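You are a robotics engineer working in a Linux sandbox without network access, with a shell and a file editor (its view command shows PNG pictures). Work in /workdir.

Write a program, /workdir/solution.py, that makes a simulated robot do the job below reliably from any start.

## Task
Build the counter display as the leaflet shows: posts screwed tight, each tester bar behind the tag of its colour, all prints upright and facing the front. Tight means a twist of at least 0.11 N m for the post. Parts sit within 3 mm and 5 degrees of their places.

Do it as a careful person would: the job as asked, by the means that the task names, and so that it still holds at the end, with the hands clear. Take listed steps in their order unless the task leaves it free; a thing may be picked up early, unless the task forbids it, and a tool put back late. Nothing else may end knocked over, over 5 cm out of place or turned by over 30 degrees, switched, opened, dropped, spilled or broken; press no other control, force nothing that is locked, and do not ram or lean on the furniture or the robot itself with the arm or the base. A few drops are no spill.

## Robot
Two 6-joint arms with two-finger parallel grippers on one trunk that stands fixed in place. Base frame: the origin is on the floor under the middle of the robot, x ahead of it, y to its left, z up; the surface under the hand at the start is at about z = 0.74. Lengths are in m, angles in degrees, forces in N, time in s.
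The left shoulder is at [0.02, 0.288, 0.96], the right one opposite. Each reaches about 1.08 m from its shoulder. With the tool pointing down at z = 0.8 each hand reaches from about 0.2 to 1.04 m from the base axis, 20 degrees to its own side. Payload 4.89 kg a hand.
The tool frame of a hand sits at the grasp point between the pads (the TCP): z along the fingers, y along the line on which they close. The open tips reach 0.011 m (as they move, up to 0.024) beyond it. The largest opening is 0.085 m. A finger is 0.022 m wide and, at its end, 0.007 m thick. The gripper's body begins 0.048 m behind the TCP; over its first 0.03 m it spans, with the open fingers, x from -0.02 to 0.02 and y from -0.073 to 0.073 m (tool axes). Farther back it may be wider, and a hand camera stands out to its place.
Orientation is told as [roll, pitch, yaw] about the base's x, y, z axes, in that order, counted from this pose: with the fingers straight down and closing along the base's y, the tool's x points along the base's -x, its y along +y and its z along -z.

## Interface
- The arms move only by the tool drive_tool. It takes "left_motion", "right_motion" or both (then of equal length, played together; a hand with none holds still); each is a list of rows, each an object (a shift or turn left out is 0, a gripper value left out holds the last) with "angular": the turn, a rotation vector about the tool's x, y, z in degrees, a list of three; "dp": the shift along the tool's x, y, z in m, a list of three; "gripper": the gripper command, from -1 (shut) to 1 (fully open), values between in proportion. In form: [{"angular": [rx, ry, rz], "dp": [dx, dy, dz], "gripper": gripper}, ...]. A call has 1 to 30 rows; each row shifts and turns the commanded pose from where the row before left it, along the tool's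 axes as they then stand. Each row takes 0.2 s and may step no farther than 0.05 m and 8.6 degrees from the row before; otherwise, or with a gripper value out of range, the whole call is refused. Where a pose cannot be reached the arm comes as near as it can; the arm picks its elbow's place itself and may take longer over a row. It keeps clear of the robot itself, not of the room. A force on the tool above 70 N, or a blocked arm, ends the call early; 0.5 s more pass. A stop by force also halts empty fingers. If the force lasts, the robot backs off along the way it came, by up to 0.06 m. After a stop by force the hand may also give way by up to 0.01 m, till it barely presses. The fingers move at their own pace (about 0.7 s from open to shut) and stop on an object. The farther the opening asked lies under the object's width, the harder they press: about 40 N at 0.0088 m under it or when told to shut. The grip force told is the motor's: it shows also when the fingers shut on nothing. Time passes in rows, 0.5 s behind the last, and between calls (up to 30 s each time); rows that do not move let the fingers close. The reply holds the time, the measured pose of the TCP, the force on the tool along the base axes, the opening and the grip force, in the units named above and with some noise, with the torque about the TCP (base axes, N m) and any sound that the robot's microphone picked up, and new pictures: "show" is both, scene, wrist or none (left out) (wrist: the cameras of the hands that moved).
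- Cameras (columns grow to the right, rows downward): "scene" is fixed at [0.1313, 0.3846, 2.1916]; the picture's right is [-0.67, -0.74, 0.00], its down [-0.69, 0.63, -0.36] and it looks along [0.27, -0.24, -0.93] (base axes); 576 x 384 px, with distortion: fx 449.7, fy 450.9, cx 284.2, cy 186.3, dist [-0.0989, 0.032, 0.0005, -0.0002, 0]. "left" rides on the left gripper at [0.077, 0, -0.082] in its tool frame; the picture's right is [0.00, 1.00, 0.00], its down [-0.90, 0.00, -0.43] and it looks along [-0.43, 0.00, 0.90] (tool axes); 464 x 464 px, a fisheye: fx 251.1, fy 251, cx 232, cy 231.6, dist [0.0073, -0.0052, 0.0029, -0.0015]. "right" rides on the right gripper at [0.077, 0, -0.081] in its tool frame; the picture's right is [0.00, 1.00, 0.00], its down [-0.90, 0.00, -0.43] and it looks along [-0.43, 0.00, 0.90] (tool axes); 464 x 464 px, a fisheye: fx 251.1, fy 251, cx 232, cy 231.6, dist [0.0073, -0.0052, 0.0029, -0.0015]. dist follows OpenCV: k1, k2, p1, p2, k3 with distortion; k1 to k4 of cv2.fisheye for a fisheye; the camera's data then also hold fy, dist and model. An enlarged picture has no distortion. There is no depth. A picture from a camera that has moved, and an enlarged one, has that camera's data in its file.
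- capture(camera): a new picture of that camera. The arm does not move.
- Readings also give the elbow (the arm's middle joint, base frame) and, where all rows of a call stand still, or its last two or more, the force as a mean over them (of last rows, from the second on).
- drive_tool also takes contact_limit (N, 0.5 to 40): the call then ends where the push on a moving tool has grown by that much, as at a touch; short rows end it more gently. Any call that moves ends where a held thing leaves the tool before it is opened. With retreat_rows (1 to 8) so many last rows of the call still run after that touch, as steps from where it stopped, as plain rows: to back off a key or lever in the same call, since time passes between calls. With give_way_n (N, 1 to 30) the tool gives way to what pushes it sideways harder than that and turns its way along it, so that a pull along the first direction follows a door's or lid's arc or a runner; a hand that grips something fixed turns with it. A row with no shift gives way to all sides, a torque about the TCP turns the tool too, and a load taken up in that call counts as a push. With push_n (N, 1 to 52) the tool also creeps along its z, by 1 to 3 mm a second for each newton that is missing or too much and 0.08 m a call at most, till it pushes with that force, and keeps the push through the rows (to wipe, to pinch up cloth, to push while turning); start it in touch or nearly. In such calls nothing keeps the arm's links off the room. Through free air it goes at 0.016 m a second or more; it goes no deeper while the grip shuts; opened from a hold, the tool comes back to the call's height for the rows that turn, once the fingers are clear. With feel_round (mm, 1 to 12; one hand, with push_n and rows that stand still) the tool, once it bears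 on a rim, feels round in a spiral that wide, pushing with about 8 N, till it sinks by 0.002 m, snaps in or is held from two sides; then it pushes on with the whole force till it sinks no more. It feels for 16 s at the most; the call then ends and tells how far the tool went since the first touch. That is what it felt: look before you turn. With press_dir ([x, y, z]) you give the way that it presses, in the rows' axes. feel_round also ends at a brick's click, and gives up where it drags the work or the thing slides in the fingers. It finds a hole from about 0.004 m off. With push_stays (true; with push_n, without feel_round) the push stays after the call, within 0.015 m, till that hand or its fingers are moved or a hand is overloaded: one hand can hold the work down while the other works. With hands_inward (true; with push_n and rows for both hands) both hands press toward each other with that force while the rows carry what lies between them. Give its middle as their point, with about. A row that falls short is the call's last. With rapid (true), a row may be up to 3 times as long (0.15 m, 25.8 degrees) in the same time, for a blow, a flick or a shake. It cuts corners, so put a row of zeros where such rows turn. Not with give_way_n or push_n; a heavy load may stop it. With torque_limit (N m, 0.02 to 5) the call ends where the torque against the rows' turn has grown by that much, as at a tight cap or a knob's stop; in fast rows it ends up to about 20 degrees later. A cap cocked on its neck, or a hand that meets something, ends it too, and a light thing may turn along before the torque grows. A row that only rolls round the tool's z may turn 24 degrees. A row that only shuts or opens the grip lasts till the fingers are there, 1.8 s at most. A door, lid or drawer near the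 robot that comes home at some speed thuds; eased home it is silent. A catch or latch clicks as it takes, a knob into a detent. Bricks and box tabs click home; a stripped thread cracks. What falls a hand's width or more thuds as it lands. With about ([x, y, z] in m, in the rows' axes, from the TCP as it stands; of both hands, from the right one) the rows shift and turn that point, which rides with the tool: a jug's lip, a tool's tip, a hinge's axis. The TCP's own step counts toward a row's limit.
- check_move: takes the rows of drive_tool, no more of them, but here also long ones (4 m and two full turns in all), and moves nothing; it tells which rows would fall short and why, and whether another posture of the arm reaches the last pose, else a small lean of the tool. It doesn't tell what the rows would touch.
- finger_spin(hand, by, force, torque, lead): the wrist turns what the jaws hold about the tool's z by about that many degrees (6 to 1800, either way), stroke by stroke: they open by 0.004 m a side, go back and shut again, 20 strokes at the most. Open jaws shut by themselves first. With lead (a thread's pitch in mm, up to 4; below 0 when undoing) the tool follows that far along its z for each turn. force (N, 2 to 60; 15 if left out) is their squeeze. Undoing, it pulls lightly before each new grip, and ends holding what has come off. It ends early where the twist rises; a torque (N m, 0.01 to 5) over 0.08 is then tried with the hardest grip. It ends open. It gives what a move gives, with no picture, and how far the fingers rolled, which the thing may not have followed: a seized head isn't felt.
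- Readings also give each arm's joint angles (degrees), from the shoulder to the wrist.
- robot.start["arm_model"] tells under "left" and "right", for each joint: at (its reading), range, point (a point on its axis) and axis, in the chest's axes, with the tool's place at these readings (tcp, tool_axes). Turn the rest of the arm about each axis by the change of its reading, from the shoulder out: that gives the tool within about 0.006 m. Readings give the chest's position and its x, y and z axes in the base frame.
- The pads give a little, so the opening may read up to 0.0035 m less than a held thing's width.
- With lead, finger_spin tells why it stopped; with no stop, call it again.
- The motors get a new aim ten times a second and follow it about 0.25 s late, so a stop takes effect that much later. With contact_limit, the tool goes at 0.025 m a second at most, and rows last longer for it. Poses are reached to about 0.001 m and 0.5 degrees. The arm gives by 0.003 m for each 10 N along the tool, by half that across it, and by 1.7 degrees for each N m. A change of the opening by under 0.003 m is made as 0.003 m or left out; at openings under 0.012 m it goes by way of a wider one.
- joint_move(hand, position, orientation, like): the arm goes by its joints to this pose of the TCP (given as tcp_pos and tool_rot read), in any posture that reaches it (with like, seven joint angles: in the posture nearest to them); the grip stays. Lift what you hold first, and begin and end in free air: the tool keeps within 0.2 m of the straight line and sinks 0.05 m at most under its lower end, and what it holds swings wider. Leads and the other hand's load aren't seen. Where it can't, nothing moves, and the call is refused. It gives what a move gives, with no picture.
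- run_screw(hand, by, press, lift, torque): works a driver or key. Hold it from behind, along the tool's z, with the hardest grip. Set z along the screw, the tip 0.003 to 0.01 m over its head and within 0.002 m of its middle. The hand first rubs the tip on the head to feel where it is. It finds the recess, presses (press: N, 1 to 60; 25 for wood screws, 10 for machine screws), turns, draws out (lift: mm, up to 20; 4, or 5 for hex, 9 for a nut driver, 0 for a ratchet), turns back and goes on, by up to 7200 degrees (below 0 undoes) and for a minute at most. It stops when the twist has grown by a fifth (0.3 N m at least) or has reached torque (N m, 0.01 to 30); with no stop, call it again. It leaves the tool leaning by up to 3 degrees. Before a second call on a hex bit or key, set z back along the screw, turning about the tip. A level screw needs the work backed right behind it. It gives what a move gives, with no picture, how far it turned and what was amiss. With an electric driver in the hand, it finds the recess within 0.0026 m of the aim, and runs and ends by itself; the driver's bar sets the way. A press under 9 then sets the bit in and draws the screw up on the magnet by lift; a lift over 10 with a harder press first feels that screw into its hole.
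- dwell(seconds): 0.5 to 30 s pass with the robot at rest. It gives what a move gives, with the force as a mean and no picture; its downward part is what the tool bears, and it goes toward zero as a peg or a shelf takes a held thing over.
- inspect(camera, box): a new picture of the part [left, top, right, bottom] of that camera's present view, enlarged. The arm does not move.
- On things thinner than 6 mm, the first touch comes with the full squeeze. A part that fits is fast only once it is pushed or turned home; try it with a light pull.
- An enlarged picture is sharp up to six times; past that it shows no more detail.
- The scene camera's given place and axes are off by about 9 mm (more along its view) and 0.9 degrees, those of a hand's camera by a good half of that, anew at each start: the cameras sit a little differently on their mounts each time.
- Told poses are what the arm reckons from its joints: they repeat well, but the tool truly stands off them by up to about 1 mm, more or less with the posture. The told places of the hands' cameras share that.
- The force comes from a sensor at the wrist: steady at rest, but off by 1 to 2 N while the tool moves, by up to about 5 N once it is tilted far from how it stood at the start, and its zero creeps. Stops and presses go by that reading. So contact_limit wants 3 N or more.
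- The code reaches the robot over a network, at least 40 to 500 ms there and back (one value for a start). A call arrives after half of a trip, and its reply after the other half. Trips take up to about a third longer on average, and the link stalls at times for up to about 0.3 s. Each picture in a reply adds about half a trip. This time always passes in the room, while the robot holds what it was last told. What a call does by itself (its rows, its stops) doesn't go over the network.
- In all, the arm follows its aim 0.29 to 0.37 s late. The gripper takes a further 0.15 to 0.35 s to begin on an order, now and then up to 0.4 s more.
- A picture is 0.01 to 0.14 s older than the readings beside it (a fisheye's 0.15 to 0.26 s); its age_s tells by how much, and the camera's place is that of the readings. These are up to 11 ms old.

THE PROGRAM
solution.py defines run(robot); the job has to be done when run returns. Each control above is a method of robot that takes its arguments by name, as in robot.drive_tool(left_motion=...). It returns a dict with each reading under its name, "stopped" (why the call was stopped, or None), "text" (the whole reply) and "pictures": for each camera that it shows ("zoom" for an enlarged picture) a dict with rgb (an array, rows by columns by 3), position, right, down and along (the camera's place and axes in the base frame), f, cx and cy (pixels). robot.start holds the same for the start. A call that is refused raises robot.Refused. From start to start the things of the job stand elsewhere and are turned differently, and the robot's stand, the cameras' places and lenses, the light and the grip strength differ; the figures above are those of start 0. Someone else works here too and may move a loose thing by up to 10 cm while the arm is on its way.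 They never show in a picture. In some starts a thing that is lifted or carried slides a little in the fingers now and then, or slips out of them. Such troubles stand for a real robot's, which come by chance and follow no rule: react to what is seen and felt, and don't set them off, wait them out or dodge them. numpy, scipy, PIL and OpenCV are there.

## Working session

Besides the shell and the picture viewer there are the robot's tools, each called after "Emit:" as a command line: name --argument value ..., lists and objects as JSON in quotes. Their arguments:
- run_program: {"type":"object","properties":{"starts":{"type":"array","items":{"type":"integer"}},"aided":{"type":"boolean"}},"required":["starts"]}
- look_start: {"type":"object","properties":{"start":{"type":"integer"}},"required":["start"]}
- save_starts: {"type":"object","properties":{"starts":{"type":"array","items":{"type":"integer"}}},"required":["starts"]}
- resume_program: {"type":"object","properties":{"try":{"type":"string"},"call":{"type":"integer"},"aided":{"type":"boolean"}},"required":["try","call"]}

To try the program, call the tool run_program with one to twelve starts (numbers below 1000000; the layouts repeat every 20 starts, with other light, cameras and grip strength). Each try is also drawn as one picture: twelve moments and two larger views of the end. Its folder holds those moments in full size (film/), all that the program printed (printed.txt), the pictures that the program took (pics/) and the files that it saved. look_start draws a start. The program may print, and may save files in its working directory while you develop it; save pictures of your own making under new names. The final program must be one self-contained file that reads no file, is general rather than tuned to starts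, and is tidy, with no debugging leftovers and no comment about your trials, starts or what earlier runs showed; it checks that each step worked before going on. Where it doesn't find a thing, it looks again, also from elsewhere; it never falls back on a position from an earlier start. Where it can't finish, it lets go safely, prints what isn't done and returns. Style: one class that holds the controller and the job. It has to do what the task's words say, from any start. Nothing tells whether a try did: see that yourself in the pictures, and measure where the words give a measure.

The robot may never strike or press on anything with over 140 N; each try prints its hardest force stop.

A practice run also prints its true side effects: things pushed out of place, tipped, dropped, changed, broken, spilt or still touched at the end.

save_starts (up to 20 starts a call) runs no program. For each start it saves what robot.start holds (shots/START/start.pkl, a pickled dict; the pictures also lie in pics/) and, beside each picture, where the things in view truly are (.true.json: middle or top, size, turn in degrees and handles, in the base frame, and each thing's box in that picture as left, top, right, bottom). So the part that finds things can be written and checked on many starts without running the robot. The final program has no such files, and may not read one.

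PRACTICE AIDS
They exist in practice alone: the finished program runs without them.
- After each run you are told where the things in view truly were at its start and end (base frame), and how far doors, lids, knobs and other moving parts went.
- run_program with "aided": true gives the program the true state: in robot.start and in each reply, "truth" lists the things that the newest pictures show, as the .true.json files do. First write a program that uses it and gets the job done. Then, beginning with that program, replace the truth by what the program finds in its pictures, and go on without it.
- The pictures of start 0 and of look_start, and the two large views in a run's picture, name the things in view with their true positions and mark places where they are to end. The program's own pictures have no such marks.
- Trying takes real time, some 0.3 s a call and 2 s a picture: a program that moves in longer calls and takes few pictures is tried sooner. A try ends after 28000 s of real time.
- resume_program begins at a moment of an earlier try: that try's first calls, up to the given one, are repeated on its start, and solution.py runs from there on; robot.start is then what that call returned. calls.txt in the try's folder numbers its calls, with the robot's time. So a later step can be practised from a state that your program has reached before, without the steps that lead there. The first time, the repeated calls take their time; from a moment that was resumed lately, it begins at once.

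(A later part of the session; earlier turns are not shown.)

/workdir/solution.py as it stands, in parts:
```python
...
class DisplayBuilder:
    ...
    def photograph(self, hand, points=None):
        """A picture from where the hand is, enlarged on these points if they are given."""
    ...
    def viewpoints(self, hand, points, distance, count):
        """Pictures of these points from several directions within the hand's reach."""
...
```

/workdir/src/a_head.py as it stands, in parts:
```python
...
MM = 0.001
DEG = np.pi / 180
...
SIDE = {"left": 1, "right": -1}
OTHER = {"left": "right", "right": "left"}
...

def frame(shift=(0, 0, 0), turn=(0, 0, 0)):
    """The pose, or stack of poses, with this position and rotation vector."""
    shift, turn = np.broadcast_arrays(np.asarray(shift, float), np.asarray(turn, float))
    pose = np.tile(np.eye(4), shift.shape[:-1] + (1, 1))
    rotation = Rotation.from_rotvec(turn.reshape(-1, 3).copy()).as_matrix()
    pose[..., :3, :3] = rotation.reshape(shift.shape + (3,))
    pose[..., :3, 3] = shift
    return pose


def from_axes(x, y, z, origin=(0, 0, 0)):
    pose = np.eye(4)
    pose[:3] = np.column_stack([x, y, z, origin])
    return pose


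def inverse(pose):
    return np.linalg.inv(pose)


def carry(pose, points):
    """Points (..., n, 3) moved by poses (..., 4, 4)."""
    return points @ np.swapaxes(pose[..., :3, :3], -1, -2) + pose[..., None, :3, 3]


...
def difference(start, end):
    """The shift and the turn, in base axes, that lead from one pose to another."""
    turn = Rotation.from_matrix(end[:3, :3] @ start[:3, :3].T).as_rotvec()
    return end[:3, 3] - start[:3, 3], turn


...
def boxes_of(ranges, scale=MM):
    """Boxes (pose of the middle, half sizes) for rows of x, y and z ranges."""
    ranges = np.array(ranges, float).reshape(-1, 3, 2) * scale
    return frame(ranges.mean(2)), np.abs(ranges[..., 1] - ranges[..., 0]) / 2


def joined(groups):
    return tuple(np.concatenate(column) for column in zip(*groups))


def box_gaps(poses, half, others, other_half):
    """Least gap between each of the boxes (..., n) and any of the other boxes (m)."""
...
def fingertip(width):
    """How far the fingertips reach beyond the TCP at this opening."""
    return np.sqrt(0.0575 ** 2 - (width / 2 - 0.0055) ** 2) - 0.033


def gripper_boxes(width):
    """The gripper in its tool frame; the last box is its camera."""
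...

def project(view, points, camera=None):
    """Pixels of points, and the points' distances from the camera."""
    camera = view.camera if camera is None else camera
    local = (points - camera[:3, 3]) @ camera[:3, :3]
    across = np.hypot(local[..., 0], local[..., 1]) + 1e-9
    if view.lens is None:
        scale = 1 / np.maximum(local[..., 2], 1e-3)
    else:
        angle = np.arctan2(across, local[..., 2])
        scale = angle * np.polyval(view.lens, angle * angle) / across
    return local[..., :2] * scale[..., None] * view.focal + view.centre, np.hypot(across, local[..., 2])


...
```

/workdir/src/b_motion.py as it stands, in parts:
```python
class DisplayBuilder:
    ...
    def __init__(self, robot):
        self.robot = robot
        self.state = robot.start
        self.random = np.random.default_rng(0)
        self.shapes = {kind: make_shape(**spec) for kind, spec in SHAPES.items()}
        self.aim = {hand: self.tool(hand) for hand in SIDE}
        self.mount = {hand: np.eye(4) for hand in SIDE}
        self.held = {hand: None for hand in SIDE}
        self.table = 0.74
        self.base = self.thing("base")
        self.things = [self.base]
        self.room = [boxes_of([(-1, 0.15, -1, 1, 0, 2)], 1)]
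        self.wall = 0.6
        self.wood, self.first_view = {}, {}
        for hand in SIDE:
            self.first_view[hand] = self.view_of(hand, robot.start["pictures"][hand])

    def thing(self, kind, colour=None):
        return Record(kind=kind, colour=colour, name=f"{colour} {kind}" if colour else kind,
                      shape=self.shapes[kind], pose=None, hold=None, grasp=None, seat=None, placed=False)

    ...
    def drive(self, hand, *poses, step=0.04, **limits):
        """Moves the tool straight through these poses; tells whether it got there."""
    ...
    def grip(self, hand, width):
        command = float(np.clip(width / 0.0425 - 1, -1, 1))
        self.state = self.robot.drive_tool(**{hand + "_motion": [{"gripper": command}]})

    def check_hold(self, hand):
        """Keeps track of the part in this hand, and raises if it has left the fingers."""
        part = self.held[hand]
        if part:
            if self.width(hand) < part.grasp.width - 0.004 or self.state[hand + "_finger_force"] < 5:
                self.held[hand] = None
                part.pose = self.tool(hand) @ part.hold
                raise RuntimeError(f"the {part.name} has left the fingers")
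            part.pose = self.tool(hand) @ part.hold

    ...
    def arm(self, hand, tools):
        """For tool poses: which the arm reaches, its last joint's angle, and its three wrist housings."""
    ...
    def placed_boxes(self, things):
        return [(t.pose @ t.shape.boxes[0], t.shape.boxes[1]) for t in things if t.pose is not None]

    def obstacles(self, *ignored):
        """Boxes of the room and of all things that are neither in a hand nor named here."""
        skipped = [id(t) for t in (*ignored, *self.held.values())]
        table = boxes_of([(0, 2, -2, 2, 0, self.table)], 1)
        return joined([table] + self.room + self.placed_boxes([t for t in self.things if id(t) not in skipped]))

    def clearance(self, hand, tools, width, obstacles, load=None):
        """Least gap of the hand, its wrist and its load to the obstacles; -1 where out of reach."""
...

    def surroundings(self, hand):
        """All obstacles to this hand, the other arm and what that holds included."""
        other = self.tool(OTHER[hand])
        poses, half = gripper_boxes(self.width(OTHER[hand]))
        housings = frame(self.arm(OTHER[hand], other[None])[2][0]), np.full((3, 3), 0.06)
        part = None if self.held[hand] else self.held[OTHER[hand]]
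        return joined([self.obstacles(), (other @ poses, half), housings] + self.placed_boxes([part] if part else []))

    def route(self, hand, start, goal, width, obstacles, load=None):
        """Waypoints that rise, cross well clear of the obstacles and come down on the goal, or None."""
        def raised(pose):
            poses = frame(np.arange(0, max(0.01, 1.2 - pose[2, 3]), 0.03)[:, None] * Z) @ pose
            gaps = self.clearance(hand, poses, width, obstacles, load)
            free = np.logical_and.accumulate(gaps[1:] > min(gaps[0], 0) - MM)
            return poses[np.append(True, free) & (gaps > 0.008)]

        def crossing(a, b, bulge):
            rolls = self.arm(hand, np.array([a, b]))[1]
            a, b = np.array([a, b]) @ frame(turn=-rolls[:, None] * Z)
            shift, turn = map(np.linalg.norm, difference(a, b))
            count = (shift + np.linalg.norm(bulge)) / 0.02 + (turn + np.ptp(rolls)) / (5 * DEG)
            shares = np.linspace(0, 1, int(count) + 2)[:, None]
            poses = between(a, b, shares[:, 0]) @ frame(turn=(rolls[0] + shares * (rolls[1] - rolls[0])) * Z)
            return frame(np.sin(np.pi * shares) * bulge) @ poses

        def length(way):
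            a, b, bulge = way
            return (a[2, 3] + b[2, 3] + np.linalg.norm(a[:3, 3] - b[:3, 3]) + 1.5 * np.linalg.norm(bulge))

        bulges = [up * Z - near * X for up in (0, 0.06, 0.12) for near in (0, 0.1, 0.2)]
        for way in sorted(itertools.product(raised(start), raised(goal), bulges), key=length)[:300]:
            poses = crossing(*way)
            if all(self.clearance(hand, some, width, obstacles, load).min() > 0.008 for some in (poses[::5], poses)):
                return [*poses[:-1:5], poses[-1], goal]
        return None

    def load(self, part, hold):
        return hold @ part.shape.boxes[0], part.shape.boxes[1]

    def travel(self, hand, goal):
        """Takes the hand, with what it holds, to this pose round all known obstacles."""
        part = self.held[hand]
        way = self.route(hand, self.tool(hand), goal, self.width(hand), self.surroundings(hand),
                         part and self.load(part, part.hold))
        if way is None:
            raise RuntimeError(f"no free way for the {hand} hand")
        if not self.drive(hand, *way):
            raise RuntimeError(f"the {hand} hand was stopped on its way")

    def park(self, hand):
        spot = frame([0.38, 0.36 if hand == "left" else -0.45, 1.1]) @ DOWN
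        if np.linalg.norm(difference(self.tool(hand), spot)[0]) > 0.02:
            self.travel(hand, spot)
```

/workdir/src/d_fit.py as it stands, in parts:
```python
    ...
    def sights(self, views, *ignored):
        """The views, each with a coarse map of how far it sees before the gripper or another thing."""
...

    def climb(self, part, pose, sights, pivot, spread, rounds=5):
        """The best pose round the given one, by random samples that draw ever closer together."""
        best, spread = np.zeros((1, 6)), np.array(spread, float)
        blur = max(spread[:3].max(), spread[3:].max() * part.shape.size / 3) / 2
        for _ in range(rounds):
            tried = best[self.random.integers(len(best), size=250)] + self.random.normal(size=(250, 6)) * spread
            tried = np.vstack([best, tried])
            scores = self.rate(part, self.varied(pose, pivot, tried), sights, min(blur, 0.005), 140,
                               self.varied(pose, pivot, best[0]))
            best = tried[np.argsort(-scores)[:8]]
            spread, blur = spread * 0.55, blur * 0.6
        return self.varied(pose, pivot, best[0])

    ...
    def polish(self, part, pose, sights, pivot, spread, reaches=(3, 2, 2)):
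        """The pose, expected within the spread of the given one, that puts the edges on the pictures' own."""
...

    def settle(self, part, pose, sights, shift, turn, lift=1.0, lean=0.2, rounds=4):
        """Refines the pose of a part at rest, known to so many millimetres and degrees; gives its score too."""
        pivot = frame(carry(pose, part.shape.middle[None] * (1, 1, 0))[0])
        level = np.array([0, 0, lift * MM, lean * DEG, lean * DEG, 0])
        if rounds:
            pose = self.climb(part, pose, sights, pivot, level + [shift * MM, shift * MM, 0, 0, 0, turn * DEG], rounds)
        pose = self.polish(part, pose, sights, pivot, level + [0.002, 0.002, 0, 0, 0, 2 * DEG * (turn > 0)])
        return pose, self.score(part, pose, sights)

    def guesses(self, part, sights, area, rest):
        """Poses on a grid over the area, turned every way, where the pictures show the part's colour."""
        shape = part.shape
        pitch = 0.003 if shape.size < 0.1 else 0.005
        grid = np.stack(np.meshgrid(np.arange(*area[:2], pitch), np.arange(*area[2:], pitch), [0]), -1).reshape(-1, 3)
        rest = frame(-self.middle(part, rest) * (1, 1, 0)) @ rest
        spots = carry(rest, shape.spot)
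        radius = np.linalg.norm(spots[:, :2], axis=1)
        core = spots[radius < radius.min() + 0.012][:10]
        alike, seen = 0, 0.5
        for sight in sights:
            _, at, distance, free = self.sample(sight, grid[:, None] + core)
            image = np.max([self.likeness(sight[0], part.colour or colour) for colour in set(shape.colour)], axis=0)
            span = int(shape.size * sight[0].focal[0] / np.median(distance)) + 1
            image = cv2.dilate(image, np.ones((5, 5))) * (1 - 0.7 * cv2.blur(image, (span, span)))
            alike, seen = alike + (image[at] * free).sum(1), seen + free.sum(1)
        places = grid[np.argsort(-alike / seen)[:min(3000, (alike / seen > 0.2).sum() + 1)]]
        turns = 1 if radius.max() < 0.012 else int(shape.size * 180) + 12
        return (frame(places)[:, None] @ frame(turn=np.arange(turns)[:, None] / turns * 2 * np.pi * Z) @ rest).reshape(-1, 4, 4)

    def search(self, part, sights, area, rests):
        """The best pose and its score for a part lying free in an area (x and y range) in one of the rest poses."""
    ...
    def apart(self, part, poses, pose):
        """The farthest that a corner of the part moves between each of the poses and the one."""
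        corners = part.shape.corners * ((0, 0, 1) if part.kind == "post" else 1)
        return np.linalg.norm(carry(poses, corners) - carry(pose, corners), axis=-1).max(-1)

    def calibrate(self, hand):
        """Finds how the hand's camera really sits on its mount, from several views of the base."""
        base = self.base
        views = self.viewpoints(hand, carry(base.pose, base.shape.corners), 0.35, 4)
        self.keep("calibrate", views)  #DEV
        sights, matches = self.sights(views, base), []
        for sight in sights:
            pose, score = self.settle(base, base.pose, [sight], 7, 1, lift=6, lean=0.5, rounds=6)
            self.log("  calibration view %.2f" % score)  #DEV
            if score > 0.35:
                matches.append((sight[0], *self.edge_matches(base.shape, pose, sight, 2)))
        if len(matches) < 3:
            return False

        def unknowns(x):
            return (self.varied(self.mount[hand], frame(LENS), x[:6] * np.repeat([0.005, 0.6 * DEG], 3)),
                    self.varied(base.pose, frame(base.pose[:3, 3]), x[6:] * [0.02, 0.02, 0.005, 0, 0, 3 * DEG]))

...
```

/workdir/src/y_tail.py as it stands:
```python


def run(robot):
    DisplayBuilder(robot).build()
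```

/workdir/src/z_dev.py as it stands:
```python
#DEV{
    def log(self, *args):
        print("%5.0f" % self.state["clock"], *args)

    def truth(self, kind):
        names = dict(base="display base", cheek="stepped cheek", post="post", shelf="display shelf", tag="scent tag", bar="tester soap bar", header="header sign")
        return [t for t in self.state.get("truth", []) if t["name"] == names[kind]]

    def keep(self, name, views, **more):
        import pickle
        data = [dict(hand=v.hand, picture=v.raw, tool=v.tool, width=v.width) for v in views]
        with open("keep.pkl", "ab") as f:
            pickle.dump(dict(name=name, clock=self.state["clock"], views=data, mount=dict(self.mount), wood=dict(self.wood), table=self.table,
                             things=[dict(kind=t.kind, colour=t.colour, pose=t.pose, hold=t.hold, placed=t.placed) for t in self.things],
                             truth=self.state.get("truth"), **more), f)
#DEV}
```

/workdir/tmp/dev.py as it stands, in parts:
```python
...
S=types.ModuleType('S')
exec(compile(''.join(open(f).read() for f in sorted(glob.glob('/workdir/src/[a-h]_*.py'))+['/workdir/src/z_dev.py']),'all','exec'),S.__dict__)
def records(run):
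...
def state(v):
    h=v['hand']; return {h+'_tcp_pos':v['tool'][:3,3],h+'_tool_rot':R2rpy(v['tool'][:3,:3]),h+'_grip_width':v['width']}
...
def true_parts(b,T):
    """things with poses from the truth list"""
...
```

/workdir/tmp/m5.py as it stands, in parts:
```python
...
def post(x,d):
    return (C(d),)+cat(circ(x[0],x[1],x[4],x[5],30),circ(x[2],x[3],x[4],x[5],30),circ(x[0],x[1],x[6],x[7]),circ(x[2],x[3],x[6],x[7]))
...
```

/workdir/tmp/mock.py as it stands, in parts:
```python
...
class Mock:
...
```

```bash
cd /workdir/src; python - <<'E'
p='a_head.py'; s=open(p).read()
s=s.replace('''

def frame(shift''','''
# The leaflet's order: kind, colour, index of the part that carries it (0 is the base), place on that.
LEAFLET = [
    ("cheek", None, 0, (-22, 136, 6)), ("cheek", None, 0, (-22, -136, 6)),
    ("post", None, 0, (82, 110, 18)), ("post", None, 0, (82, -110, 18)),
    ("shelf", None, 0, (-58, 0, 34)), ("shelf", None, 0, (14, 0, 94)),
    ("tag", "mint", 5, (-20.1, 64, 7)), ("tag", "rose", 5, (-20.1, -64, 7)),
    ("tag", "charcoal", 6, (-20.1, 64, 7)), ("tag", "oat", 6, (-20.1, -64, 7)),
    ("bar", "mint", 5, (10.9, 64, 6)), ("bar", "rose", 5, (10.9, -64, 6)),
    ("bar", "charcoal", 6, (10.9, 64, 6)), ("bar", "oat", 6, (10.9, -64, 6)),
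    ("header", None, 0, (82, 0, 208)),
]
THREAD = 6 * MM
TWIST = 0.17

# How deep a part goes into its seat, and its play there in x and y.
FITS = {"cheek": (12, 0.6, 0.6), "post": (7, 0.8, 0.8), "shelf": (14, 1.2, 1.2),
        "tag": (11, 0.4, 0.5), "bar": (12, 0.8, 1.8), "header": (15, 1.8, 1.8)}

# Ways to take a part, the best first: closing axis, width, point for the pads to cover.
GRASPS = {
    "cheek": [(Y, 10, (22, 0, 72)), (X, 62, (35, 0, 55))],
    "post": [(Y, 22, (0, 0, 162)), (Y, 22, (0, 0, 100))],
    "shelf": [(X, 56, (0, y, 11)) for y in (0, 45, -45)] + [(Z, 18, (x, 0, 9)) for x in (20, -20)],
    "tag": [(X, 6, (0, 0, 22.5)), (Y, 46, (0, 0, 12))],
    "bar": [(X, 21, (0, 0, 52))] + [(Z, 61, (0, y, 30.5)) for y in (28, -28)],
    "header": [(X, 6, (0, y, 70)) for y in (0, 55, -55)] + [(Z, 12, (x, 0, 6)) for x in (9, -9)],
}

# How a part that doesn't stand upright may lie, as turns in degrees.
LYING = {"base": [], "cheek": [90 * X, -90 * X], "post": [90 * X], "shelf": [90 * Y, -90 * Y, 180 * Y],
         "tag": [90 * Y], "bar": [90 * Y], "header": [97 * Y, -97 * Y]}

# Stretches of the table round the base (x and y range) and the parts that are sought there first.
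ZONES = [((-250, 150, 160, 560), ("shelf", "cheek")), ((-230, 100, -500, -170), ("post", "bar", "tag")),
         ((0, 350, -500, -100), ("header",)), ((-330, -110, -220, 220), ()), ((110, 330, -200, 160), ())]

# Spaces round the base that the hands keep out of: the wall, the leaflet and the shop's stock.
KEEP_OUT = [(-900, 900, 620, 900, 0, 1500), (165, 600, 80, 620, 0, 280), (-300, 600, -900, -520, 0, 90)]

FOUND, SEEN = 0.42, 0.33
STANDOFF = 0.07


def frame(shift''',1)
s=s.replace('''def project(view''','''def make_grasps(shape, ways):
    """Tool poses in the part's frame, from all sides and to several depths, with their widths and costs."""
    grasps = []
    for rank, (axis, width, anchor) in enumerate(ways):
        alongs = carry(frame(turn=np.arange(0, 360, 15)[:, None] * DEG * axis), np.roll(axis, 1)[None])[:, 0]
        poses, half = gripper_boxes((width + 3) * MM)
        for along, past, closing in itertools.product(alongs, (8, 4.5, 1.5), (axis, -axis)):
            origin = np.multiply(anchor, MM) + (past * MM - fingertip(width * MM)) * along
            tool = from_axes(np.cross(closing, along), closing, along, origin)
            if box_gaps(tool @ poses, half, *shape.boxes).min() > MM:
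                grasps.append(Record(tool=tool, width=width * MM, cost=min(rank, 1) + (8 - past) * 0.12))
    return grasps


def project(view''',1)
open(p,'w').write(s)

p='b_motion.py'; s=open(p).read()
s=s.replace('''        self.aim = {hand''','''        self.grasps = {kind: make_grasps(self.shapes[kind], ways) for kind, ways in GRASPS.items()}
        self.aim = {hand''',1)
s=s.replace('''        self.things = [self.base]
''','''        self.things = [self.base] + [self.thing(kind, colour) for kind, colour, _, _ in LEAFLET]
        for part, (_, _, carrier, place) in zip(self.things[1:], LEAFLET):
            part.carrier, part.seat = self.things[carrier], frame(np.multiply(place, MM))
''')
s=s.replace('''        self.wall = 0.6
''','''        self.unseen = []
        self.wall = 0.6
''')
s=s.replace("pose=None, hold=None, grasp=None, seat=None, placed=False)","pose=None, hold=None, grasp=None, carrier=None, seat=None,\n                      placed=False, lost=False)")
s=s.replace('''                part.pose = self.tool(hand) @ part.hold
                raise''','''                part.pose, part.lost = self.tool(hand) @ part.hold, True
                raise''')
s=s.replace("for t in things if t.pose is not None]","for t in things if t.pose is not None and not t.lost]")
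s=s.replace("[table] + self.room + self","[table] + self.room + self.unseen + self")
a=s.index("    def route("); b=s.index("        def crossing(")
s=s[:a]+'''    def route(self, hand, start, goal, width, obstacles, load, margin):
        """Waypoints that rise, cross well clear of the obstacles and come down on the goal, or None."""
        def raised(pose):
            poses = frame(np.arange(0, max(0.01, 1.22 - pose[2, 3]), 0.03)[:, None] * Z) @ pose
            gaps = self.clearance(hand, poses, width, obstacles, load)
            free = np.logical_and.accumulate(gaps[1:] > min(gaps[0], 0) - MM)
            return poses[np.append(True, free) & (gaps > margin)]

'''+s[b:]
s=s.replace(".min() > 0.008 for some in (poses[::5], poses)):\n                return [*poses[:-1:5], poses[-1], goal]",".min() > margin for some in (poses[::5], poses)):\n                return [poses[0], *poses[:-1:5], poses[-1], poses[-1], goal]")
a=s.index("        way = self.route(hand"); b=s.index("        if not self.drive(hand, *way)")
s=s[:a]+'''        obstacles = joined([self.surroundings(hand), boxes_of([(0, 2, -2, 2, 0, self.table + 0.02)], 1)])
        ways = (self.route(hand, self.tool(hand), goal, self.width(hand), obstacles,
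                           part and self.load(part, part.hold), margin) for margin in (0.025, 0.015, 0.006))
        way = next(filter(None, ways), None)
        if way is None:
            raise RuntimeError(f"no free way for the {hand} hand")
'''+s[b:]
open(p,'w').write(s)

p='d_fit.py'; s=open(p).read()
a=s.index("    def settle("); b=s.index("    def guesses(")
s=s[:a]+'''    def refine(self, part, pose, sights, pivot, near, far):
        """The pose and its score: near the given one, unless one farther off fits clearly better."""
        fits = [self.polish(part, start, sights, pivot, near) for start in (pose, self.climb(part, pose, sights, pivot, far))]
        scores = [self.score(part, fit, sights) for fit in fits]
        choice = int(scores[1] > scores[0] + 0.04)
        return fits[choice], scores[choice]

    def settle(self, part, pose, sights, shift, turn, lift=1.0, lean=0.2):
        """Refines the pose of a part at rest, known to so many millimetres and degrees; gives its score too."""
        pivot = frame(carry(pose, part.shape.middle[None] * (1, 1, 0))[0])
        far = np.array([shift * MM, shift * MM, lift * MM, lean * DEG, lean * DEG, turn * DEG])
        return self.refine(part, pose, sights, pivot, np.minimum(far, np.repeat([0.002, 1.5 * DEG], 3)), far)

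'''+s[b:]
s=s.replace("lift=6, lean=0.5, rounds=6)","lift=6, lean=0.5)")
s=s.replace("pivot, spread, rounds=5):","pivot, spread, rounds=5):")
open(p,'w').write(s)
E
cat > e_find.py <<'E'

    # ------------------------------------------------------------------ finding things

    def rests(self, part, lying):
        """The part's poses at rest a little above the table: upright and, if asked for, lying."""
        poses = frame(turn=np.array([0 * Z] + LYING[part.kind] * lying) * DEG)
        level = self.table + (0 if part is self.base else 0.006)
        poses[:, 2, 3] = level - carry(poses, part.shape.corners)[..., 2].min(1)
        return poses

    def look_over(self, area, count):
        """Pictures of a stretch of the table (x and y range), taken by the nearer free hand."""
        points = np.array(list(itertools.product(area[:2], area[2:], [self.table + 0.02])))
        nearer = "left" if points[:, 1].mean() > 0 else "right"
        hand = OTHER[nearer] if self.held[nearer] else nearer
        self.grip(hand, 0.085)
        views = self.viewpoints(hand, points, 0.2 + 0.4 * np.ptp(points, axis=0).max(), count)
        self.keep("over", views, area=area)  #DEV
        return views

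    def pick_out(self, part, views, area, lying):
        """Finds the part in these pictures of an area; tells whether it is there."""
        if not views:
            return False
        pose, score = self.search(part, self.sights(views, part), area, self.rests(part, lying))
        self.log("  search %s %.2f" % (part.name, score), self.brief(part, pose))  #DEV
        if score > FOUND:
            if part.kind in ("tag", "bar") and pose[0, 0] < 0:
                pose = pose @ frame(turn=np.pi * Z)
            self.put(part, pose)
            part.lost = False
        return score > FOUND

    def put(self, part, pose):
        """Notes a part's pose; what has been placed on it goes along."""
        for other in self.things:
            if other.placed and other.carrier is part:
                self.put(other, pose @ inverse(part.pose) @ other.pose)
        part.pose = pose

    def find_base(self):
        """Finds the base, and by it how both cameras sit and where the room ends."""
        base, area = self.base, np.array([0.3, 1.0, -0.4, 0.5])
        self.unseen = [boxes_of([(0, 2, -2, 2, 0, self.table + 0.22)], 1)]
        views = list(self.first_view.values())
        for shift in (0, 0.1, -0.1, 0.2, None):
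            pose, score = max((self.search(base, self.sights([view], base), area, self.rests(base, False))
                               for view in views), key=lambda fit: fit[1], default=(None, 0))
            self.log("  base %.2f" % score, self.brief(base, pose))  #DEV
            if score > 0.55:
                break
            if shift is None:
                raise RuntimeError("the base is nowhere to be seen")
            views = self.look_over(np.array([0.4, 0.9, shift - 0.2, shift + 0.3]), 1)
        base.pose, origin = pose, frame(pose[:3, 3])
        self.wall = origin[1, 3] + KEEP_OUT[0][2] * MM
        keep_out, unseen = boxes_of(KEEP_OUT), boxes_of([(-400, 400, -600, 600, 0, 110), (-400, 400, -600, -300, 0, 220)])
        self.room.append((origin @ keep_out[0], keep_out[1]))
        self.unseen = [(origin @ unseen[0], unseen[1])]
        for hand in SIDE:
            for attempt in range(4):
                if self.calibrate(hand, 4 + attempt):
                    break
                self.locate(base)
            else:
                raise RuntimeError(f"the {hand} camera doesn't show the base clearly")

    def sweep(self, parts, first):
        """Looks for these parts zone by zone: at first each only where it is likely, else everywhere."""
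        for zone, kinds in ZONES:
            missing = [p for p in parts if (p.pose is None or p.lost) and (p.kind in kinds or not first)]
            if missing:
                area = np.multiply(zone, MM) + np.repeat(self.base.pose[:2, 3], 2)
                views = self.look_over(area, 3 if first else 4)
                for part in sorted(missing, key=lambda p: -p.shape.size):
                    if not self.pick_out(part, views, area, False):
                        self.pick_out(part, views, area, True)

    def survey(self):
        """Finds all the parts."""
        for first in (True, False):
            self.sweep(self.things[1:], first)
        self.unseen = []

    def locate(self, part):
        """Finds a part again that isn't where it was, first nearby and then all over the table."""
        part.lost, unseen = True, self.unseen
        centre = np.repeat(self.middle(part)[:2], 2)
        top = self.table + np.ptp(part.shape.corners[:, 2]) + 0.01
        self.unseen = unseen + [boxes_of([(*(centre + [-0.15, 0.15, -0.15, 0.15]), 0, top)], 1)]
        try:
            for reach in (0.12, 0.2):
                area = centre + np.array([-1, 1, -1, 1]) * reach
                views = self.look_over(area + np.array([-1, 1, -1, 1]) * part.shape.size / 6, 3)
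                if self.pick_out(part, views, area, True):
                    return
            if part is not self.base:
                self.sweep([part], False)
        finally:
            self.unseen = unseen
        if part.lost:
            raise RuntimeError(f"the {part.name} is nowhere to be seen")

    def close_views(self, hand, points):
        """A wide picture and one enlarged on those of the points that lie nearest to the tool's axis."""
        tool = self.tool(hand)
        local = np.clip(carry(inverse(tool), points), (-0.045, -0.045, 0), (0.045, 0.045, 1))
        return [self.photograph(hand), self.photograph(hand, carry(tool, local))]

    def follow(self, part, views):
        """Updates the pose of a part at rest from close pictures; tells whether they show it."""
        loose = part.kind in ("header", "shelf") and not part.placed
        pose, score = self.settle(part, part.pose, self.sights(views, part), 3, 1.5, lean=1 if loose else 0.2)
        self.log("  follow %s %.2f" % (part.name, score), self.change(part, part.pose, pose))  #DEV
        if score > SEEN:
            self.put(part, pose)
        return score > SEEN

    def follow_hold(self, hand, part, views):
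        """Updates how the part sits between the pads; tells whether the pictures show it there."""
        tool = self.tool(hand)
        near = np.array([1.5 * MM, 0.4 * MM, 1.5 * MM, 0.4 * DEG, 1.5 * DEG, 0.4 * DEG])
        for far in (2, 6):
            pose, score = self.refine(part, tool @ part.hold, self.sights(views, part), tool @ frame(0.015 * Z),
                                      near, near * (far, 1, far, 1, 1.5 * far, 1))
            self.log("  hold %s %.2f" % (part.name, score), self.change(part, part.pose, pose))  #DEV
            if score > SEEN:
                part.pose, part.hold = pose, inverse(tool) @ pose
                return True
        return False
E
cat > f_grasp.py <<'E'

    # ------------------------------------------------------------------ choosing grasps

    def place(self, part):
        """Where the part goes when it is put in; a post stands on its thread until it is screwed down."""
        return part.carrier.pose @ frame(THREAD * Z * (part.kind == "post")) @ part.seat

    def alternatives(self, part, picking):
        """Turns of the part that make no difference to a grasp, or that the closing jaws make up for."""
        if part.kind == "post":
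            return frame(turn=np.arange(0, 360, 30)[:, None] * DEG * Z), np.zeros(12)
        leans = np.array([0, 4, -4, 8, -8] if picking and part.kind == "shelf" else [0])
        middle = frame(part.shape.middle)
        return middle @ frame(turn=leans[:, None] * DEG * Y) @ inverse(middle), np.abs(leans) * 0.2

    def released(self, grasp):
        return max(grasp.width + 0.005, 0.0125)

    def options(self, hand, part, grasps, picking):
        """For each grasp, its cost where the part is picked up or put in, and the part's best turn for it."""
        pose = part.pose if picking else self.place(part)
        turns, extra = self.alternatives(part, picking)
        floor = carry(pose, part.shape.corners)[:, 2].min()
        obstacles = joined([self.obstacles(part), boxes_of([(0, 2, -2, 2, 0, floor)], 1)])
        tools = pose @ turns[:, None] @ np.array([grasp.tool for grasp in grasps])
        widths = np.array([grasp.width + 0.008 if picking else self.released(grasp) for grasp in grasps])
        costs = np.full(tools.shape[:2], np.inf)
        for width in set(widths):
            some = tools[:, widths == width].reshape(-1, 4, 4)
            path = [some, some @ frame(-0.03 * Z), some @ frame(-STANDOFF * Z), frame(0.04 * Z) @ some]
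            gaps = np.min([self.clearance(hand, poses, width, obstacles) for poses in path], axis=0)
            cost = (4 * (1 + some[:, 2, 2]) + 120 * np.maximum(0.003 - gaps, 0)
                    + np.maximum(np.abs(self.arm(hand, some)[1]) - 1.4, 0))
            costs[:, widths == width] = np.where(gaps > 0.3 * MM, cost, np.inf).reshape(len(turns), -1)
        costs += extra[:, None]
        return costs.min(0), turns[costs.argmin(0)]

    def plan_pick(self, part):
        """The hand, the grasp and the part's turn with which it is best taken to its place."""
        grasps = self.grasps[part.kind]
        own = np.array([grasp.cost for grasp in grasps])
        picks = {hand: self.options(hand, part, grasps, True) for hand in SIDE}
        puts = {hand: self.options(hand, part, grasps, False)[0] for hand in SIDE}
        choices = [(own[i] + picks[hand][0][i] + min(puts[hand][i], 9), hand, i) for hand in SIDE for i in range(len(grasps))]
        for cost, hand, i in sorted(choices)[:60]:
            if cost < np.inf and (puts[hand][i] < np.inf or self.plan_handover(hand, part, grasps[i], puts[OTHER[hand]])):
                self.log("  plan", part.name, hand, "cost %.1f" % cost, "width", grasps[i].width, "along", grasps[i].tool[:3, 2].round(2), (grasps[i].tool[:3, 3] / MM).round())  #DEV
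                return hand, grasps[i], picks[hand][1][i]
        raise RuntimeError(f"no hand can take the {part.name} to its place")

    def plan_handover(self, giver, part, grasp, puts):
        """The part's pose in the air and the other hand's grasp, given that hand's costs at the place; or None."""
        taker, grasps = OTHER[giver], self.grasps[part.kind]
        poses, half = gripper_boxes(grasp.width + 0.008)
        giving = joined([(tool @ poses, half) for tool in (grasp.tool, grasp.tool @ frame(-0.03 * Z))])
        spots = frame([(x, -0.03, self.table + z) for x in (0.45, 0.55) for z in (0.3, 0.38)])
        turns = frame(turn=Rotation.random(700, random_state=1).as_rotvec()) @ frame(-part.shape.middle)
        airs = (spots[:, None] @ turns).reshape(-1, 4, 4)
        costs, obstacles = puts + [other.cost for other in grasps], self.obstacles(part)
        for i in np.argsort(costs)[:np.isfinite(costs).sum()]:
            other = grasps[i]
            poses, half = gripper_boxes(other.width + 0.016)
            backed = other.tool @ frame(-np.array([0, 0.03, STANDOFF])[:, None] * Z)
            if other.tool[:3, 2] @ grasp.tool[:3, 2] > 0.4 or box_gaps(backed[:, None] @ poses, half, *giving).min() < 0.002:
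                continue
            tools = {giver: airs @ grasp.tool, taker: airs @ other.tool}
            worth = 0
            for hand, tool in tools.items():
                good, roll, housings = self.arm(hand, tool)
                good &= self.arm(hand, tool @ frame(-STANDOFF * Z))[0]
                aside = (SIDE[hand] * (housings[..., 1] + 0.03)).min(1)
                worth = worth + np.where(good & (aside > 0.03), 5 * aside - tool[:, 2, 2] - 0.3 * np.abs(roll), -np.inf)
            best = np.argsort(-worth)[:min(40, np.isfinite(worth).sum())]
            gaps = np.minimum(self.clearance(giver, tools[giver][best], grasp.width, obstacles, self.load(part, inverse(grasp.tool))),
                              self.clearance(taker, tools[taker][best], 0.085, obstacles))
            if (gaps > 0.025).any():
                return airs[best[gaps > 0.025][0]], other
        return None

    # ------------------------------------------------------------------ taking and giving

    def stand_off(self, hand, part, grasp, tool):
        """Opens the jaws as far as there is room round the grasp and brings the hand in line with it."""
        obstacles = joined([self.obstacles(part)] + self.other_arm(hand))
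        widths = np.minimum(grasp.width + np.array([0.02, 0.014, 0.008]), 0.085)
        gaps = [min(self.clearance(hand, tool[None], width, obstacles)[0], 0.004) for width in widths]
        self.grip(hand, widths[np.argmax(np.array(gaps) > max(gaps) - MM)])
        self.travel(hand, tool @ frame(-STANDOFF * Z))

    def back_off(self, hand, distance=STANDOFF):
        self.drive(hand, self.aim[hand] @ frame(-distance * Z), step=0.015)

    def advance(self, hand, part, tool):
        """Brings the open jaws round the part, or backs off and raises if they meet something."""
        self.drive(hand, tool @ frame(-0.04 * Z), tool, step=0.005, contact_limit=6)
        short = np.linalg.norm(difference(self.tool(hand), tool)[0])
        if short > 0.003:
            self.drive(hand, tool @ frame(-STANDOFF * Z), step=0.015)
            raise RuntimeError(f"the {hand} hand met something on its way to the {part.name}")

    def shut_on(self, hand, part, grasp, pose):
        """Shuts the jaws on the part at this pose, or backs off and raises if they don't hold it."""
        opening = self.width(hand)
        self.grip(hand, 0)
        self.log("  shut", hand, self.width(hand), self.state[hand + "_finger_force"], self.state[hand + "_force"])  #DEV
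        if abs(self.width(hand) - grasp.width) > 0.0035 or self.state[hand + "_finger_force"] < 5:
            self.grip(hand, opening)
            self.back_off(hand)
            raise RuntimeError(f"the jaws didn't close on the {part.name}")
        self.held[hand], part.grasp, part.hold = part, grasp, inverse(self.tool(hand)) @ pose

    def let_go(self, hand, width):
        self.held[hand] = None
        self.grip(hand, width)
        self.back_off(hand)

    def approach(self, part, plan):
        """Brings open jaws round a part at rest, after a last look at it; gives the hand, grasp and turn."""
        for _ in range(5):
            if part.lost:
                self.locate(part)
            hand, grasp, turn = plan(part)
            self.park(OTHER[hand])
            self.stand_off(hand, part, grasp, part.pose @ turn @ grasp.tool)
            expected, views = part.pose, self.close_views(hand, carry(part.pose, part.shape.corners))
            self.keep("approach", views, part=part.name)  #DEV
            part.lost = not self.follow(part, views)
            if not part.lost and self.apart(part, part.pose, expected) < 0.008:
                self.advance(hand, part, part.pose @ turn @ grasp.tool)
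                return hand, grasp, turn
        raise RuntimeError(f"the {part.name} isn't seen clearly from near by")

    def pick(self, part):
        """Takes the part and lifts it out of its stand."""
        hand, grasp, turn = self.approach(part, self.plan_pick)
        self.shut_on(hand, part, grasp, part.pose @ turn)
        self.drive(hand, frame(0.03 * Z) @ self.aim[hand], step=0.005, contact_limit=25)

    def hand_over(self, giver, part):
        """Passes the part to the other hand, in a grasp with which that can put it in."""
        taker = OTHER[giver]
        self.park(taker)
        self.follow_hold(giver, part, self.close_views(giver, carry(part.pose, part.shape.corners)))
        given = Record(tool=inverse(part.hold), width=part.grasp.width)
        plan = self.plan_handover(giver, part, given, self.options(taker, part, self.grasps[part.kind], False)[0])
        if plan is None:
            self.set_down(giver)
            raise RuntimeError(f"the {part.name} can't be passed to the {taker} hand")
        pose, grasp = plan
        self.travel(giver, pose @ given.tool)
        self.follow_hold(giver, part, self.close_views(giver, carry(part.pose, part.shape.corners)))
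        self.stand_off(taker, part, grasp, part.pose @ grasp.tool)
        self.keep("handover", self.close_views(taker, carry(part.pose, part.shape.corners)), part=part.name)  #DEV
        self.advance(taker, part, part.pose @ grasp.tool)
        self.shut_on(taker, part, grasp, part.pose)
        self.let_go(giver, min(given.width + 0.008, 0.085))
        self.park(giver)

    def set_down(self, hand):
        """Lays what the hand holds on a free spot of the table and lets go."""
        part, base = self.held[hand], self.base.pose[:3, 3]
        spots = [base + (x, y, 0) for x in np.arange(-0.2, 0.3, 0.04) for y in np.arange(-0.5, 0.5, 0.04)]
        tools = []
        for rest, yaw in itertools.product(self.rests(part, True), np.arange(4) * np.pi / 2):
            pose = frame(turn=yaw * Z) @ frame(-self.middle(part, rest) * (1, 1, 0)) @ rest
            tools.extend(frame(np.array(spots) * (1, 1, 0) + 0.03 * Z) @ pose @ inverse(part.hold))
        tools = np.array(tools)
        gaps = self.clearance(hand, tools, self.width(hand) + 0.02, self.surroundings(hand), self.load(part, part.hold))
        cost = np.linalg.norm(tools[:, :3, 3] - self.tool(hand)[:3, 3], axis=1) + tools[:, 2, 2] - 50 * gaps
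        self.travel(hand, tools[cost.argmin()])
        self.drive(hand, frame(-0.04 * Z) @ self.aim[hand], step=0.003, contact_limit=5)
        self.let_go(hand, min(self.width(hand) + 0.012, 0.085))
E
cat > g_job.py <<'E'

    # ------------------------------------------------------------------ putting parts in

    def line_up(self, hand, part, turn):
        """Holds the part over its place and measures both; gives the tool's pose for the part put in."""
        hover = frame((FITS[part.kind][0] + 18) * MM * Z)
        for attempt in range(6):
            goal = self.place(part) @ turn @ inverse(part.hold)
            if self.apart(part, part.pose, hover @ goal @ part.hold) > 0.015:
                self.travel(hand, hover @ goal)
            else:
                self.drive(hand, hover @ goal, step=0.01)
            views = self.close_views(hand, carry(np.array([part.pose, self.place(part)]), part.shape.corners).reshape(-1, 3))
            self.keep("hover", views, part=part.name, hand=hand)  #DEV
            in_hand = self.follow_hold(hand, part, views)
            if not self.follow(part.carrier, views):
                self.locate(self.base)
                self.park(OTHER[hand])
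            elif self.apart(part, part.pose, hover @ self.place(part) @ turn) < 0.004 and (in_hand or attempt):
                return self.place(part) @ turn @ inverse(part.hold)
        raise RuntimeError(f"the {part.name} can't be lined up with its place")

    def lower_in(self, hand, part, goal, pecks):
        """Lowers the part gently, trying the likeliest spots in turn; tells whether it went in."""
        depth, *play = np.multiply(FITS[part.kind], MM)
        axes, grid = part.carrier.pose[:3, :2], np.stack(np.meshgrid(*[np.linspace(-6, 6, 61)] * 2), -1) * MM
        belief = (1 + ((grid / (0.4 * MM + 0.7 * np.array(play))) ** 2).sum(2)) ** -2.0
        rim = depth + 0.002
        for _ in range(pecks):
            chance = cv2.GaussianBlur(belief, (0, 0), play[0] / (0.3 * MM), sigmaY=play[1] / (0.3 * MM))
            offset = grid.reshape(-1, 2)[chance.argmax()]
            aim = frame(axes @ offset) @ goal
            self.drive(hand, frame((rim + 0.0015) * Z) @ aim, step=0.005)
            self.drive(hand, frame(-0.003 * Z) @ aim, step=0.002, contact_limit=4.5)
            miss = difference(goal, self.tool(hand))[0]
            self.log("  peck", (offset / MM).round(1), (miss / MM).round(1), self.state[hand + "_force"])  #DEV
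            if 0.0025 < miss[2] < depth - 0.002:
                self.drive(hand, frame(-(miss[2] + 0.004) * Z) @ self.aim[hand], step=0.002, contact_limit=10)
                miss = difference(goal, self.tool(hand))[0]
                self.log("  push", (miss / MM).round(1), self.state[hand + "_force"])  #DEV
            if miss[2] < 0.4 * depth:
                return True
            rim = max(miss[2], depth - 0.001)
            belief *= 1 - 0.85 * np.exp(-(((grid - miss @ axes) / play) ** 4).sum(2))
            if miss[2] < depth - 0.002:
                self.drive(hand, frame((rim - miss[2]) * Z) @ self.aim[hand], step=0.005)
        self.drive(hand, frame(0.015 * Z) @ self.aim[hand], step=0.005)
        return False

    def put_in(self, hand, part, turn):
        """Puts the held part into its seat and lets go."""
        self.park(OTHER[hand])
        for pecks in (4, 8, 16):
            if self.lower_in(hand, part, self.line_up(hand, part, turn), pecks):
                self.let_go(hand, self.released(part.grasp))
                return
        raise RuntimeError(f"the {part.name} doesn't go into its seat")

    def check_seated(self, hand, part, place):
        """Raises unless the pictures show the part, let go of, at this place."""
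        views = self.close_views(hand, carry(place, part.shape.corners))
        for last in (False, True):
            self.keep("seated", views, part=part.name)  #DEV
            pose, score = self.settle(part, place, self.sights(views, part), 1, 1, 2, 1.5)
            shift, turn = self.middle(part, pose) - self.middle(part, place), np.arccos(min(pose[2, 2], 1))
            self.log("  seated %s %.2f" % (part.name, score), self.change(part, place, pose))  #DEV
            if score > SEEN and np.abs(shift).max() < 0.003 and turn < 4 * DEG:
                part.pose, part.placed = place, True
                return
            if not last:
                self.grip(hand, 0.085)
                views = self.viewpoints(hand, carry(place, part.shape.corners), 0.2 + 0.4 * part.shape.size, 3)
        part.pose, part.placed, part.lost = pose, False, score < FOUND
        raise RuntimeError(f"the {part.name} doesn't sit in its place")

    def plan_spin(self, post):
        """The hand and turn that take the post straight from above."""
        upright = [g for g in self.grasps["post"] if g.tool[2, 2] < -0.999][:1]
        options = {hand: self.options(hand, post, upright, True) for hand in SIDE}
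        hand = min(SIDE, key=lambda hand: options[hand][0][0] - 2 * SIDE[hand] * post.pose[1, 3])
        if options[hand][0][0] == np.inf:
            raise RuntimeError("no hand reaches the post from above")
        return hand, upright[0], options[hand][1][0]

    def screw_down(self, post):
        """Turns a post that stands on its stud until it is tight, and checks that it has come down."""
        hand = self.approach(post, self.plan_spin)[0]
        for _ in range(5):
            self.state = self.robot.finger_spin(hand=hand, by=1800, lead=1.25, torque=TWIST)
            self.log("  spin", self.state.get("fingers rolled"), self.state["stopped"], self.tool(hand)[:3, 3].round(4))  #DEV
            tight = "rose to the torque" in (self.state["stopped"] or "")
            if tight:
                break
        self.aim[hand] = self.tool(hand)
        self.let_go(hand, 0.045)
        self.check_seated(hand, post, post.carrier.pose @ post.seat)
        if not tight:
            raise RuntimeError("the post doesn't get tight")

    # ------------------------------------------------------------------ the job

    def attempt(self, part):
        """Takes one part on from wherever it is until it sits in its place."""
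        if not part.placed:
            if not any(part is held for held in self.held.values()):
                self.pick(part)
            hand = "left" if self.held["left"] is part else "right"
            for _ in SIDE:
                costs, turns = self.options(hand, part, [part.grasp], False)
                if costs[0] < np.inf:
                    break
                self.hand_over(hand, part)
                hand = OTHER[hand]
            self.put_in(hand, part, turns[0])
            self.check_seated(hand, part, self.place(part))
        if part.kind == "post":
            self.screw_down(part)

    def choose(self, part):
        """Gives this place the one of its like parts that lies nearest to it."""
        alike = [p for p in self.things if p.name == part.name and not p.placed and p.pose is not None]
        if not alike:
            raise RuntimeError(f"no {part.name} is to be seen")
        other = min(alike, key=lambda p: np.linalg.norm(self.middle(p) - self.place(part)[:3, 3]) + p.lost)
        part.pose, part.lost, other.pose, other.lost = other.pose, other.lost, part.pose, part.lost

    def install(self, part):
        """Puts one part in its place, trying again after each mishap; raises if it can't be done."""
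        self.choose(part)
        for remaining in range(7, -1, -1):
            try:
                return self.attempt(part)
            except (RuntimeError, self.robot.Refused) as trouble:
                self.log("  TROUBLE", trouble)  #DEV
                if not remaining:
                    raise

    def leave(self):
        """Lets go of everything safely and takes both hands out of the way."""
        for hand in SIDE:
            try:
                if self.held[hand]:
                    self.set_down(hand)
                self.park(hand)
            except (RuntimeError, self.robot.Refused) as trouble:
                print(f"The {hand} hand stays where it is: {trouble}.")

    def build(self):
        done = 0
        self.keep("start", self.first_view.values())  #DEV
        try:
            self.find_base()
            self.survey()
            for part in self.things[1:]:
                self.log("==", part.name)  #DEV
                self.install(part)
                done += 1
        except (RuntimeError, self.robot.Refused) as trouble:
            print(f"Stopped: {trouble}. Not done:", ", ".join(part.name for part in self.things[1 + done:]))
        self.leave()
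E
python - <<'E'
p='b_motion.py'; s=open(p).read()
a=s.index("    def surroundings("); b=s.index("    def route(")
s=s[:a]+'''    def other_arm(self, hand):
        """Boxes of the other hand and of its wrist."""
        other = self.tool(OTHER[hand])
        poses, half = gripper_boxes(self.width(OTHER[hand]))
        return [(other @ poses, half), (frame(self.arm(OTHER[hand], other[None])[2][0]), np.full((3, 3), 0.06))]

    def surroundings(self, hand):
        """All obstacles to this hand, the other arm and what that holds included."""
        part = None if self.held[hand] else self.held[OTHER[hand]]
        return joined([self.obstacles()] + self.other_arm(hand) + self.placed_boxes([part] if part else []))

'''+s[b:]
open(p,'w').write(s)
p='d_fit.py'; s=open(p).read()
s=s.replace("def calibrate(self, hand):","def calibrate(self, hand, count):").replace("0.35, 4)","0.35, count)")
s=s.replace('''            self.log("  calibration view %.2f" % score)  #DEV\n''','')
open(p,'w').write(s)
p='z_dev.py'; s=open(p).read()
s=s.replace("    def keep(",'''    def brief(self, part, pose):
        if pose is None:
            return ""
        return "%s %s" % ((self.middle(part, pose) / MM).round(1), Rotation.from_matrix(pose[:3, :3]).as_rotvec(degrees=True).round(1))

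    def change(self, part, a, b):
        return "%s %s" % (((self.middle(part, b) - self.middle(part, a)) / MM).round(1), np.degrees(difference(a, b)[1]).round(1))

    def keep(''')
s=s.replace("placed=t.placed)","placed=t.placed, lost=t.lost)").replace('        print("%5.0f"','        np.set_printoptions(suppress=True)\n        print("%4.0f"')
open(p,'w').write(s)
E
cat > ../tmp/make.py <<'E'
import glob,re,sys
s=''.join(open(f).read() for f in sorted(glob.glob('/workdir/src/[a-h]_*.py'))+['/workdir/src/z_dev.py','/workdir/src/y_tail.py'])
if 'final' in sys.argv:
    s=re.sub(r'#DEV\{.*?#DEV\}\n','',s,flags=re.S); s=''.join(l for l in s.splitlines(True) if '#DEV' not in l)
open('/workdir/solution.py','w').write(s); compile(s,'s','exec'); print(len(s.splitlines()),'lines')
E
python ../tmp/make.py; cat ../tmp/lay.py | head -30
```

```text
1309 lines
from m7 import *
for i in range(20):
    T=truth(i); g=lambda n:[t for t in T if t['name']==n]
    b=np.array(g('tester soap bar')[0]['centre'])+[.15,.255,0]
    s=' '.join('(%.3f %.3f y%d t%d)'%(t['centre'][0]-b[0],t['centre'][1]-b[1],t['yaw'],t['tilt']) for t in g('display shelf'))
    h=g('header sign')[0]
    print(i,b[:2].round(3).tolist(),s,'H (%.3f %.3f y%d t%d)'%(h['centre'][0]-b[0],h['centre'][1]-b[1],h['yaw'],h['tilt']))
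```

```bash
cd /workdir/tmp; cat > t11.py <<'E'
from dev import *
from mock import Mock,truth
import re
class B(S.DisplayBuilder):
    def keep(s,*a,**k): pass
    def log(s,*a):
        t=' '.join(map(str,a))
        if 'plan' in t:
            m=re.search(r'plan (.*) (left|right) cost (\S+) width (\S+) along \[(.*?)\]',t); v=np.array(m[5].split(),float)
            if float(m[3])>.5 or s.verbose: s.out.append(f"{m[1]}:{m[2][0]}{m[3]}/{np.degrees(np.arccos(-v[2])):.0f}")
        elif 'TROUBLE' in t or '!stop' in t: s.out.append(t)
    def photograph(s,h,p=None): return NS(tool=s.tool(h))
    def sights(s,*a): return []
    def search(s,part,sights,area,rests):
        if part is s.base: return s.bp,1
        for p in s.T:
            m=s.middle(p)
            if p.name==part.name and area[0]<m[0]<area[1] and area[2]<m[1]<area[3]: s.T=[q for q in s.T if q is not p]; return p.pose,1
        return None,0
    def calibrate(s,h,c): return len(s.viewpoints(h,S.carry(s.base.pose,s.base.shape.corners),.35,c))>2
    def refine(s,part,pose,*a): return pose,1
    def grip(s,h,w):
        super().grip(h,w or s.want); s.robot.st[h+'_finger_force']=0 if w else 40
    def shut_on(s,h,part,g,pose): s.want=g.width; super().shut_on(h,part,g,pose)
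    def hand_over(s,*a): s.out.append('HANDOVER'); super().hand_over(*a)
for i in map(int,sys.argv[1:]):
    m=Mock(i); m.Refused=KeyError; m.finger_spin=lambda **k:{**m.st,'stopped':'rose to the torque'}; t=time.time()
    b=B(m); b.verbose=0; b.out=[]; b.T=true_parts(b,truth(i)); b.bp=S.frame(np.array([p for p in b.T if p.name=='oat bar'][0].truth['centre'])*[1,1,0]+[.15,.255,.74])
    b.build(); print(i,b.bp[:2,3],m.calls,m.rows,round(time.time()-t),*b.out[:12],flush=True)
E
(python t11.py 0 1 2 3 4 5 6 7 8 9 > o1.txt 2>&1 & python t11.py 10 11 12 13 14 15 16 17 18 19 > o2.txt 2>&1; wait); cat o1.txt o2.txt | cut -c1-330
```

```text
0 [0.59 0.03] 194 1795 4 shelf:l0.6/0
1 [0.54 0.13] 187 1665 5
2 [ 0.69 -0.02] 195 1871 4 rose bar:r0.6/0 header:r0.7/14
Stopped: no free way for the left hand. Not done: charcoal tag, oat tag, mint bar, rose bar, charcoal bar, oat bar, header
3 [ 0.59 -0.02] 129 1195 4   TROUBLE no free way for the left hand   TROUBLE no free way for the left hand   TROUBLE no free way for the left hand   TROUBLE no free way for the left hand   TROUBLE no free way for the left hand   TROUBLE no free way for the left hand   TROUBLE no free way for the left hand   TROUBLE no free way f
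Stopped: no free way for the left hand. Not done: charcoal tag, oat tag, mint bar, rose bar, charcoal bar, oat bar, header
4 [ 0.59 -0.02] 129 1196 4 mint tag:r0.8/0   TROUBLE no free way for the left hand   TROUBLE no free way for the left hand   TROUBLE no free way for the left hand   TROUBLE no free way for the left hand   TROUBLE no free way for the left hand   TROUBLE no free way for the left hand   TROUBLE no free way for the left hand   TROUB
5 [ 0.74 -0.02] 195 1862 4 mint bar:r0.6/0 rose bar:r0.6/0 header:r1.4/30
6 [0.6  0.09] 189 1692 4
Stopped: no free way for the left hand. Not done: charcoal tag, oat tag, mint bar, rose bar, charcoal bar, oat bar, header
7 [ 0.59 -0.02] 129 1192 4   TROUBLE no free way for the left hand   TROUBLE no free way for the left hand   TROUBLE no free way for the left hand   TROUBLE no free way for the left hand   TROUBLE no free way for the left hand   TROUBLE no free way for the left hand   TROUBLE no free way for the left hand   TROUBLE no free way f
8 [0.69 0.08] 204 1958 4 header:r10.6/90 HANDOVER
Stopped: no free way for the left hand. Not done: charcoal tag, oat tag, mint bar, rose bar, charcoal bar, oat bar, header
9 [ 0.59 -0.02] 129 1191 4   TROUBLE no free way for the left hand   TROUBLE no free way for the left hand   TROUBLE no free way for the left hand   TROUBLE no free way for the left hand   TROUBLE no free way for the left hand   TROUBLE no free way for the left hand   TROUBLE no free way for the left hand   TROUBLE no free way f
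10 [0.59 0.03] 193 1779 4
11 [0.64 0.03] 197 1862 4 header:r0.6/0
12 [ 0.74 -0.02] 195 1868 4 mint bar:r0.6/0 rose bar:r0.6/0 header:r1.4/30
13 [ 0.69 -0.02] 195 1905 4 shelf:l0.6/0 mint tag:r0.6/0 rose bar:r0.6/0 header:r1.5/0
14 [0.64 0.13] 192 1784 4
Stopped: no free way for the left hand. Not done: charcoal tag, oat tag, mint bar, rose bar, charcoal bar, oat bar, header
15 [ 0.59 -0.02] 129 1194 4   TROUBLE no free way for the left hand   TROUBLE no free way for the left hand   TROUBLE no free way for the left hand   TROUBLE no free way for the left hand   TROUBLE no free way for the left hand   TROUBLE no free way for the left hand   TROUBLE no free way for the left hand   TROUBLE no free way 
16 [0.64 0.08] 190 1707 4
17 [0.69 0.13] 193 1818 4 header:r1.1/30
18 [0.64 0.08] 190 1729 4 header:l1.3/14
19 [0.64 0.03] 195 1853 4
```

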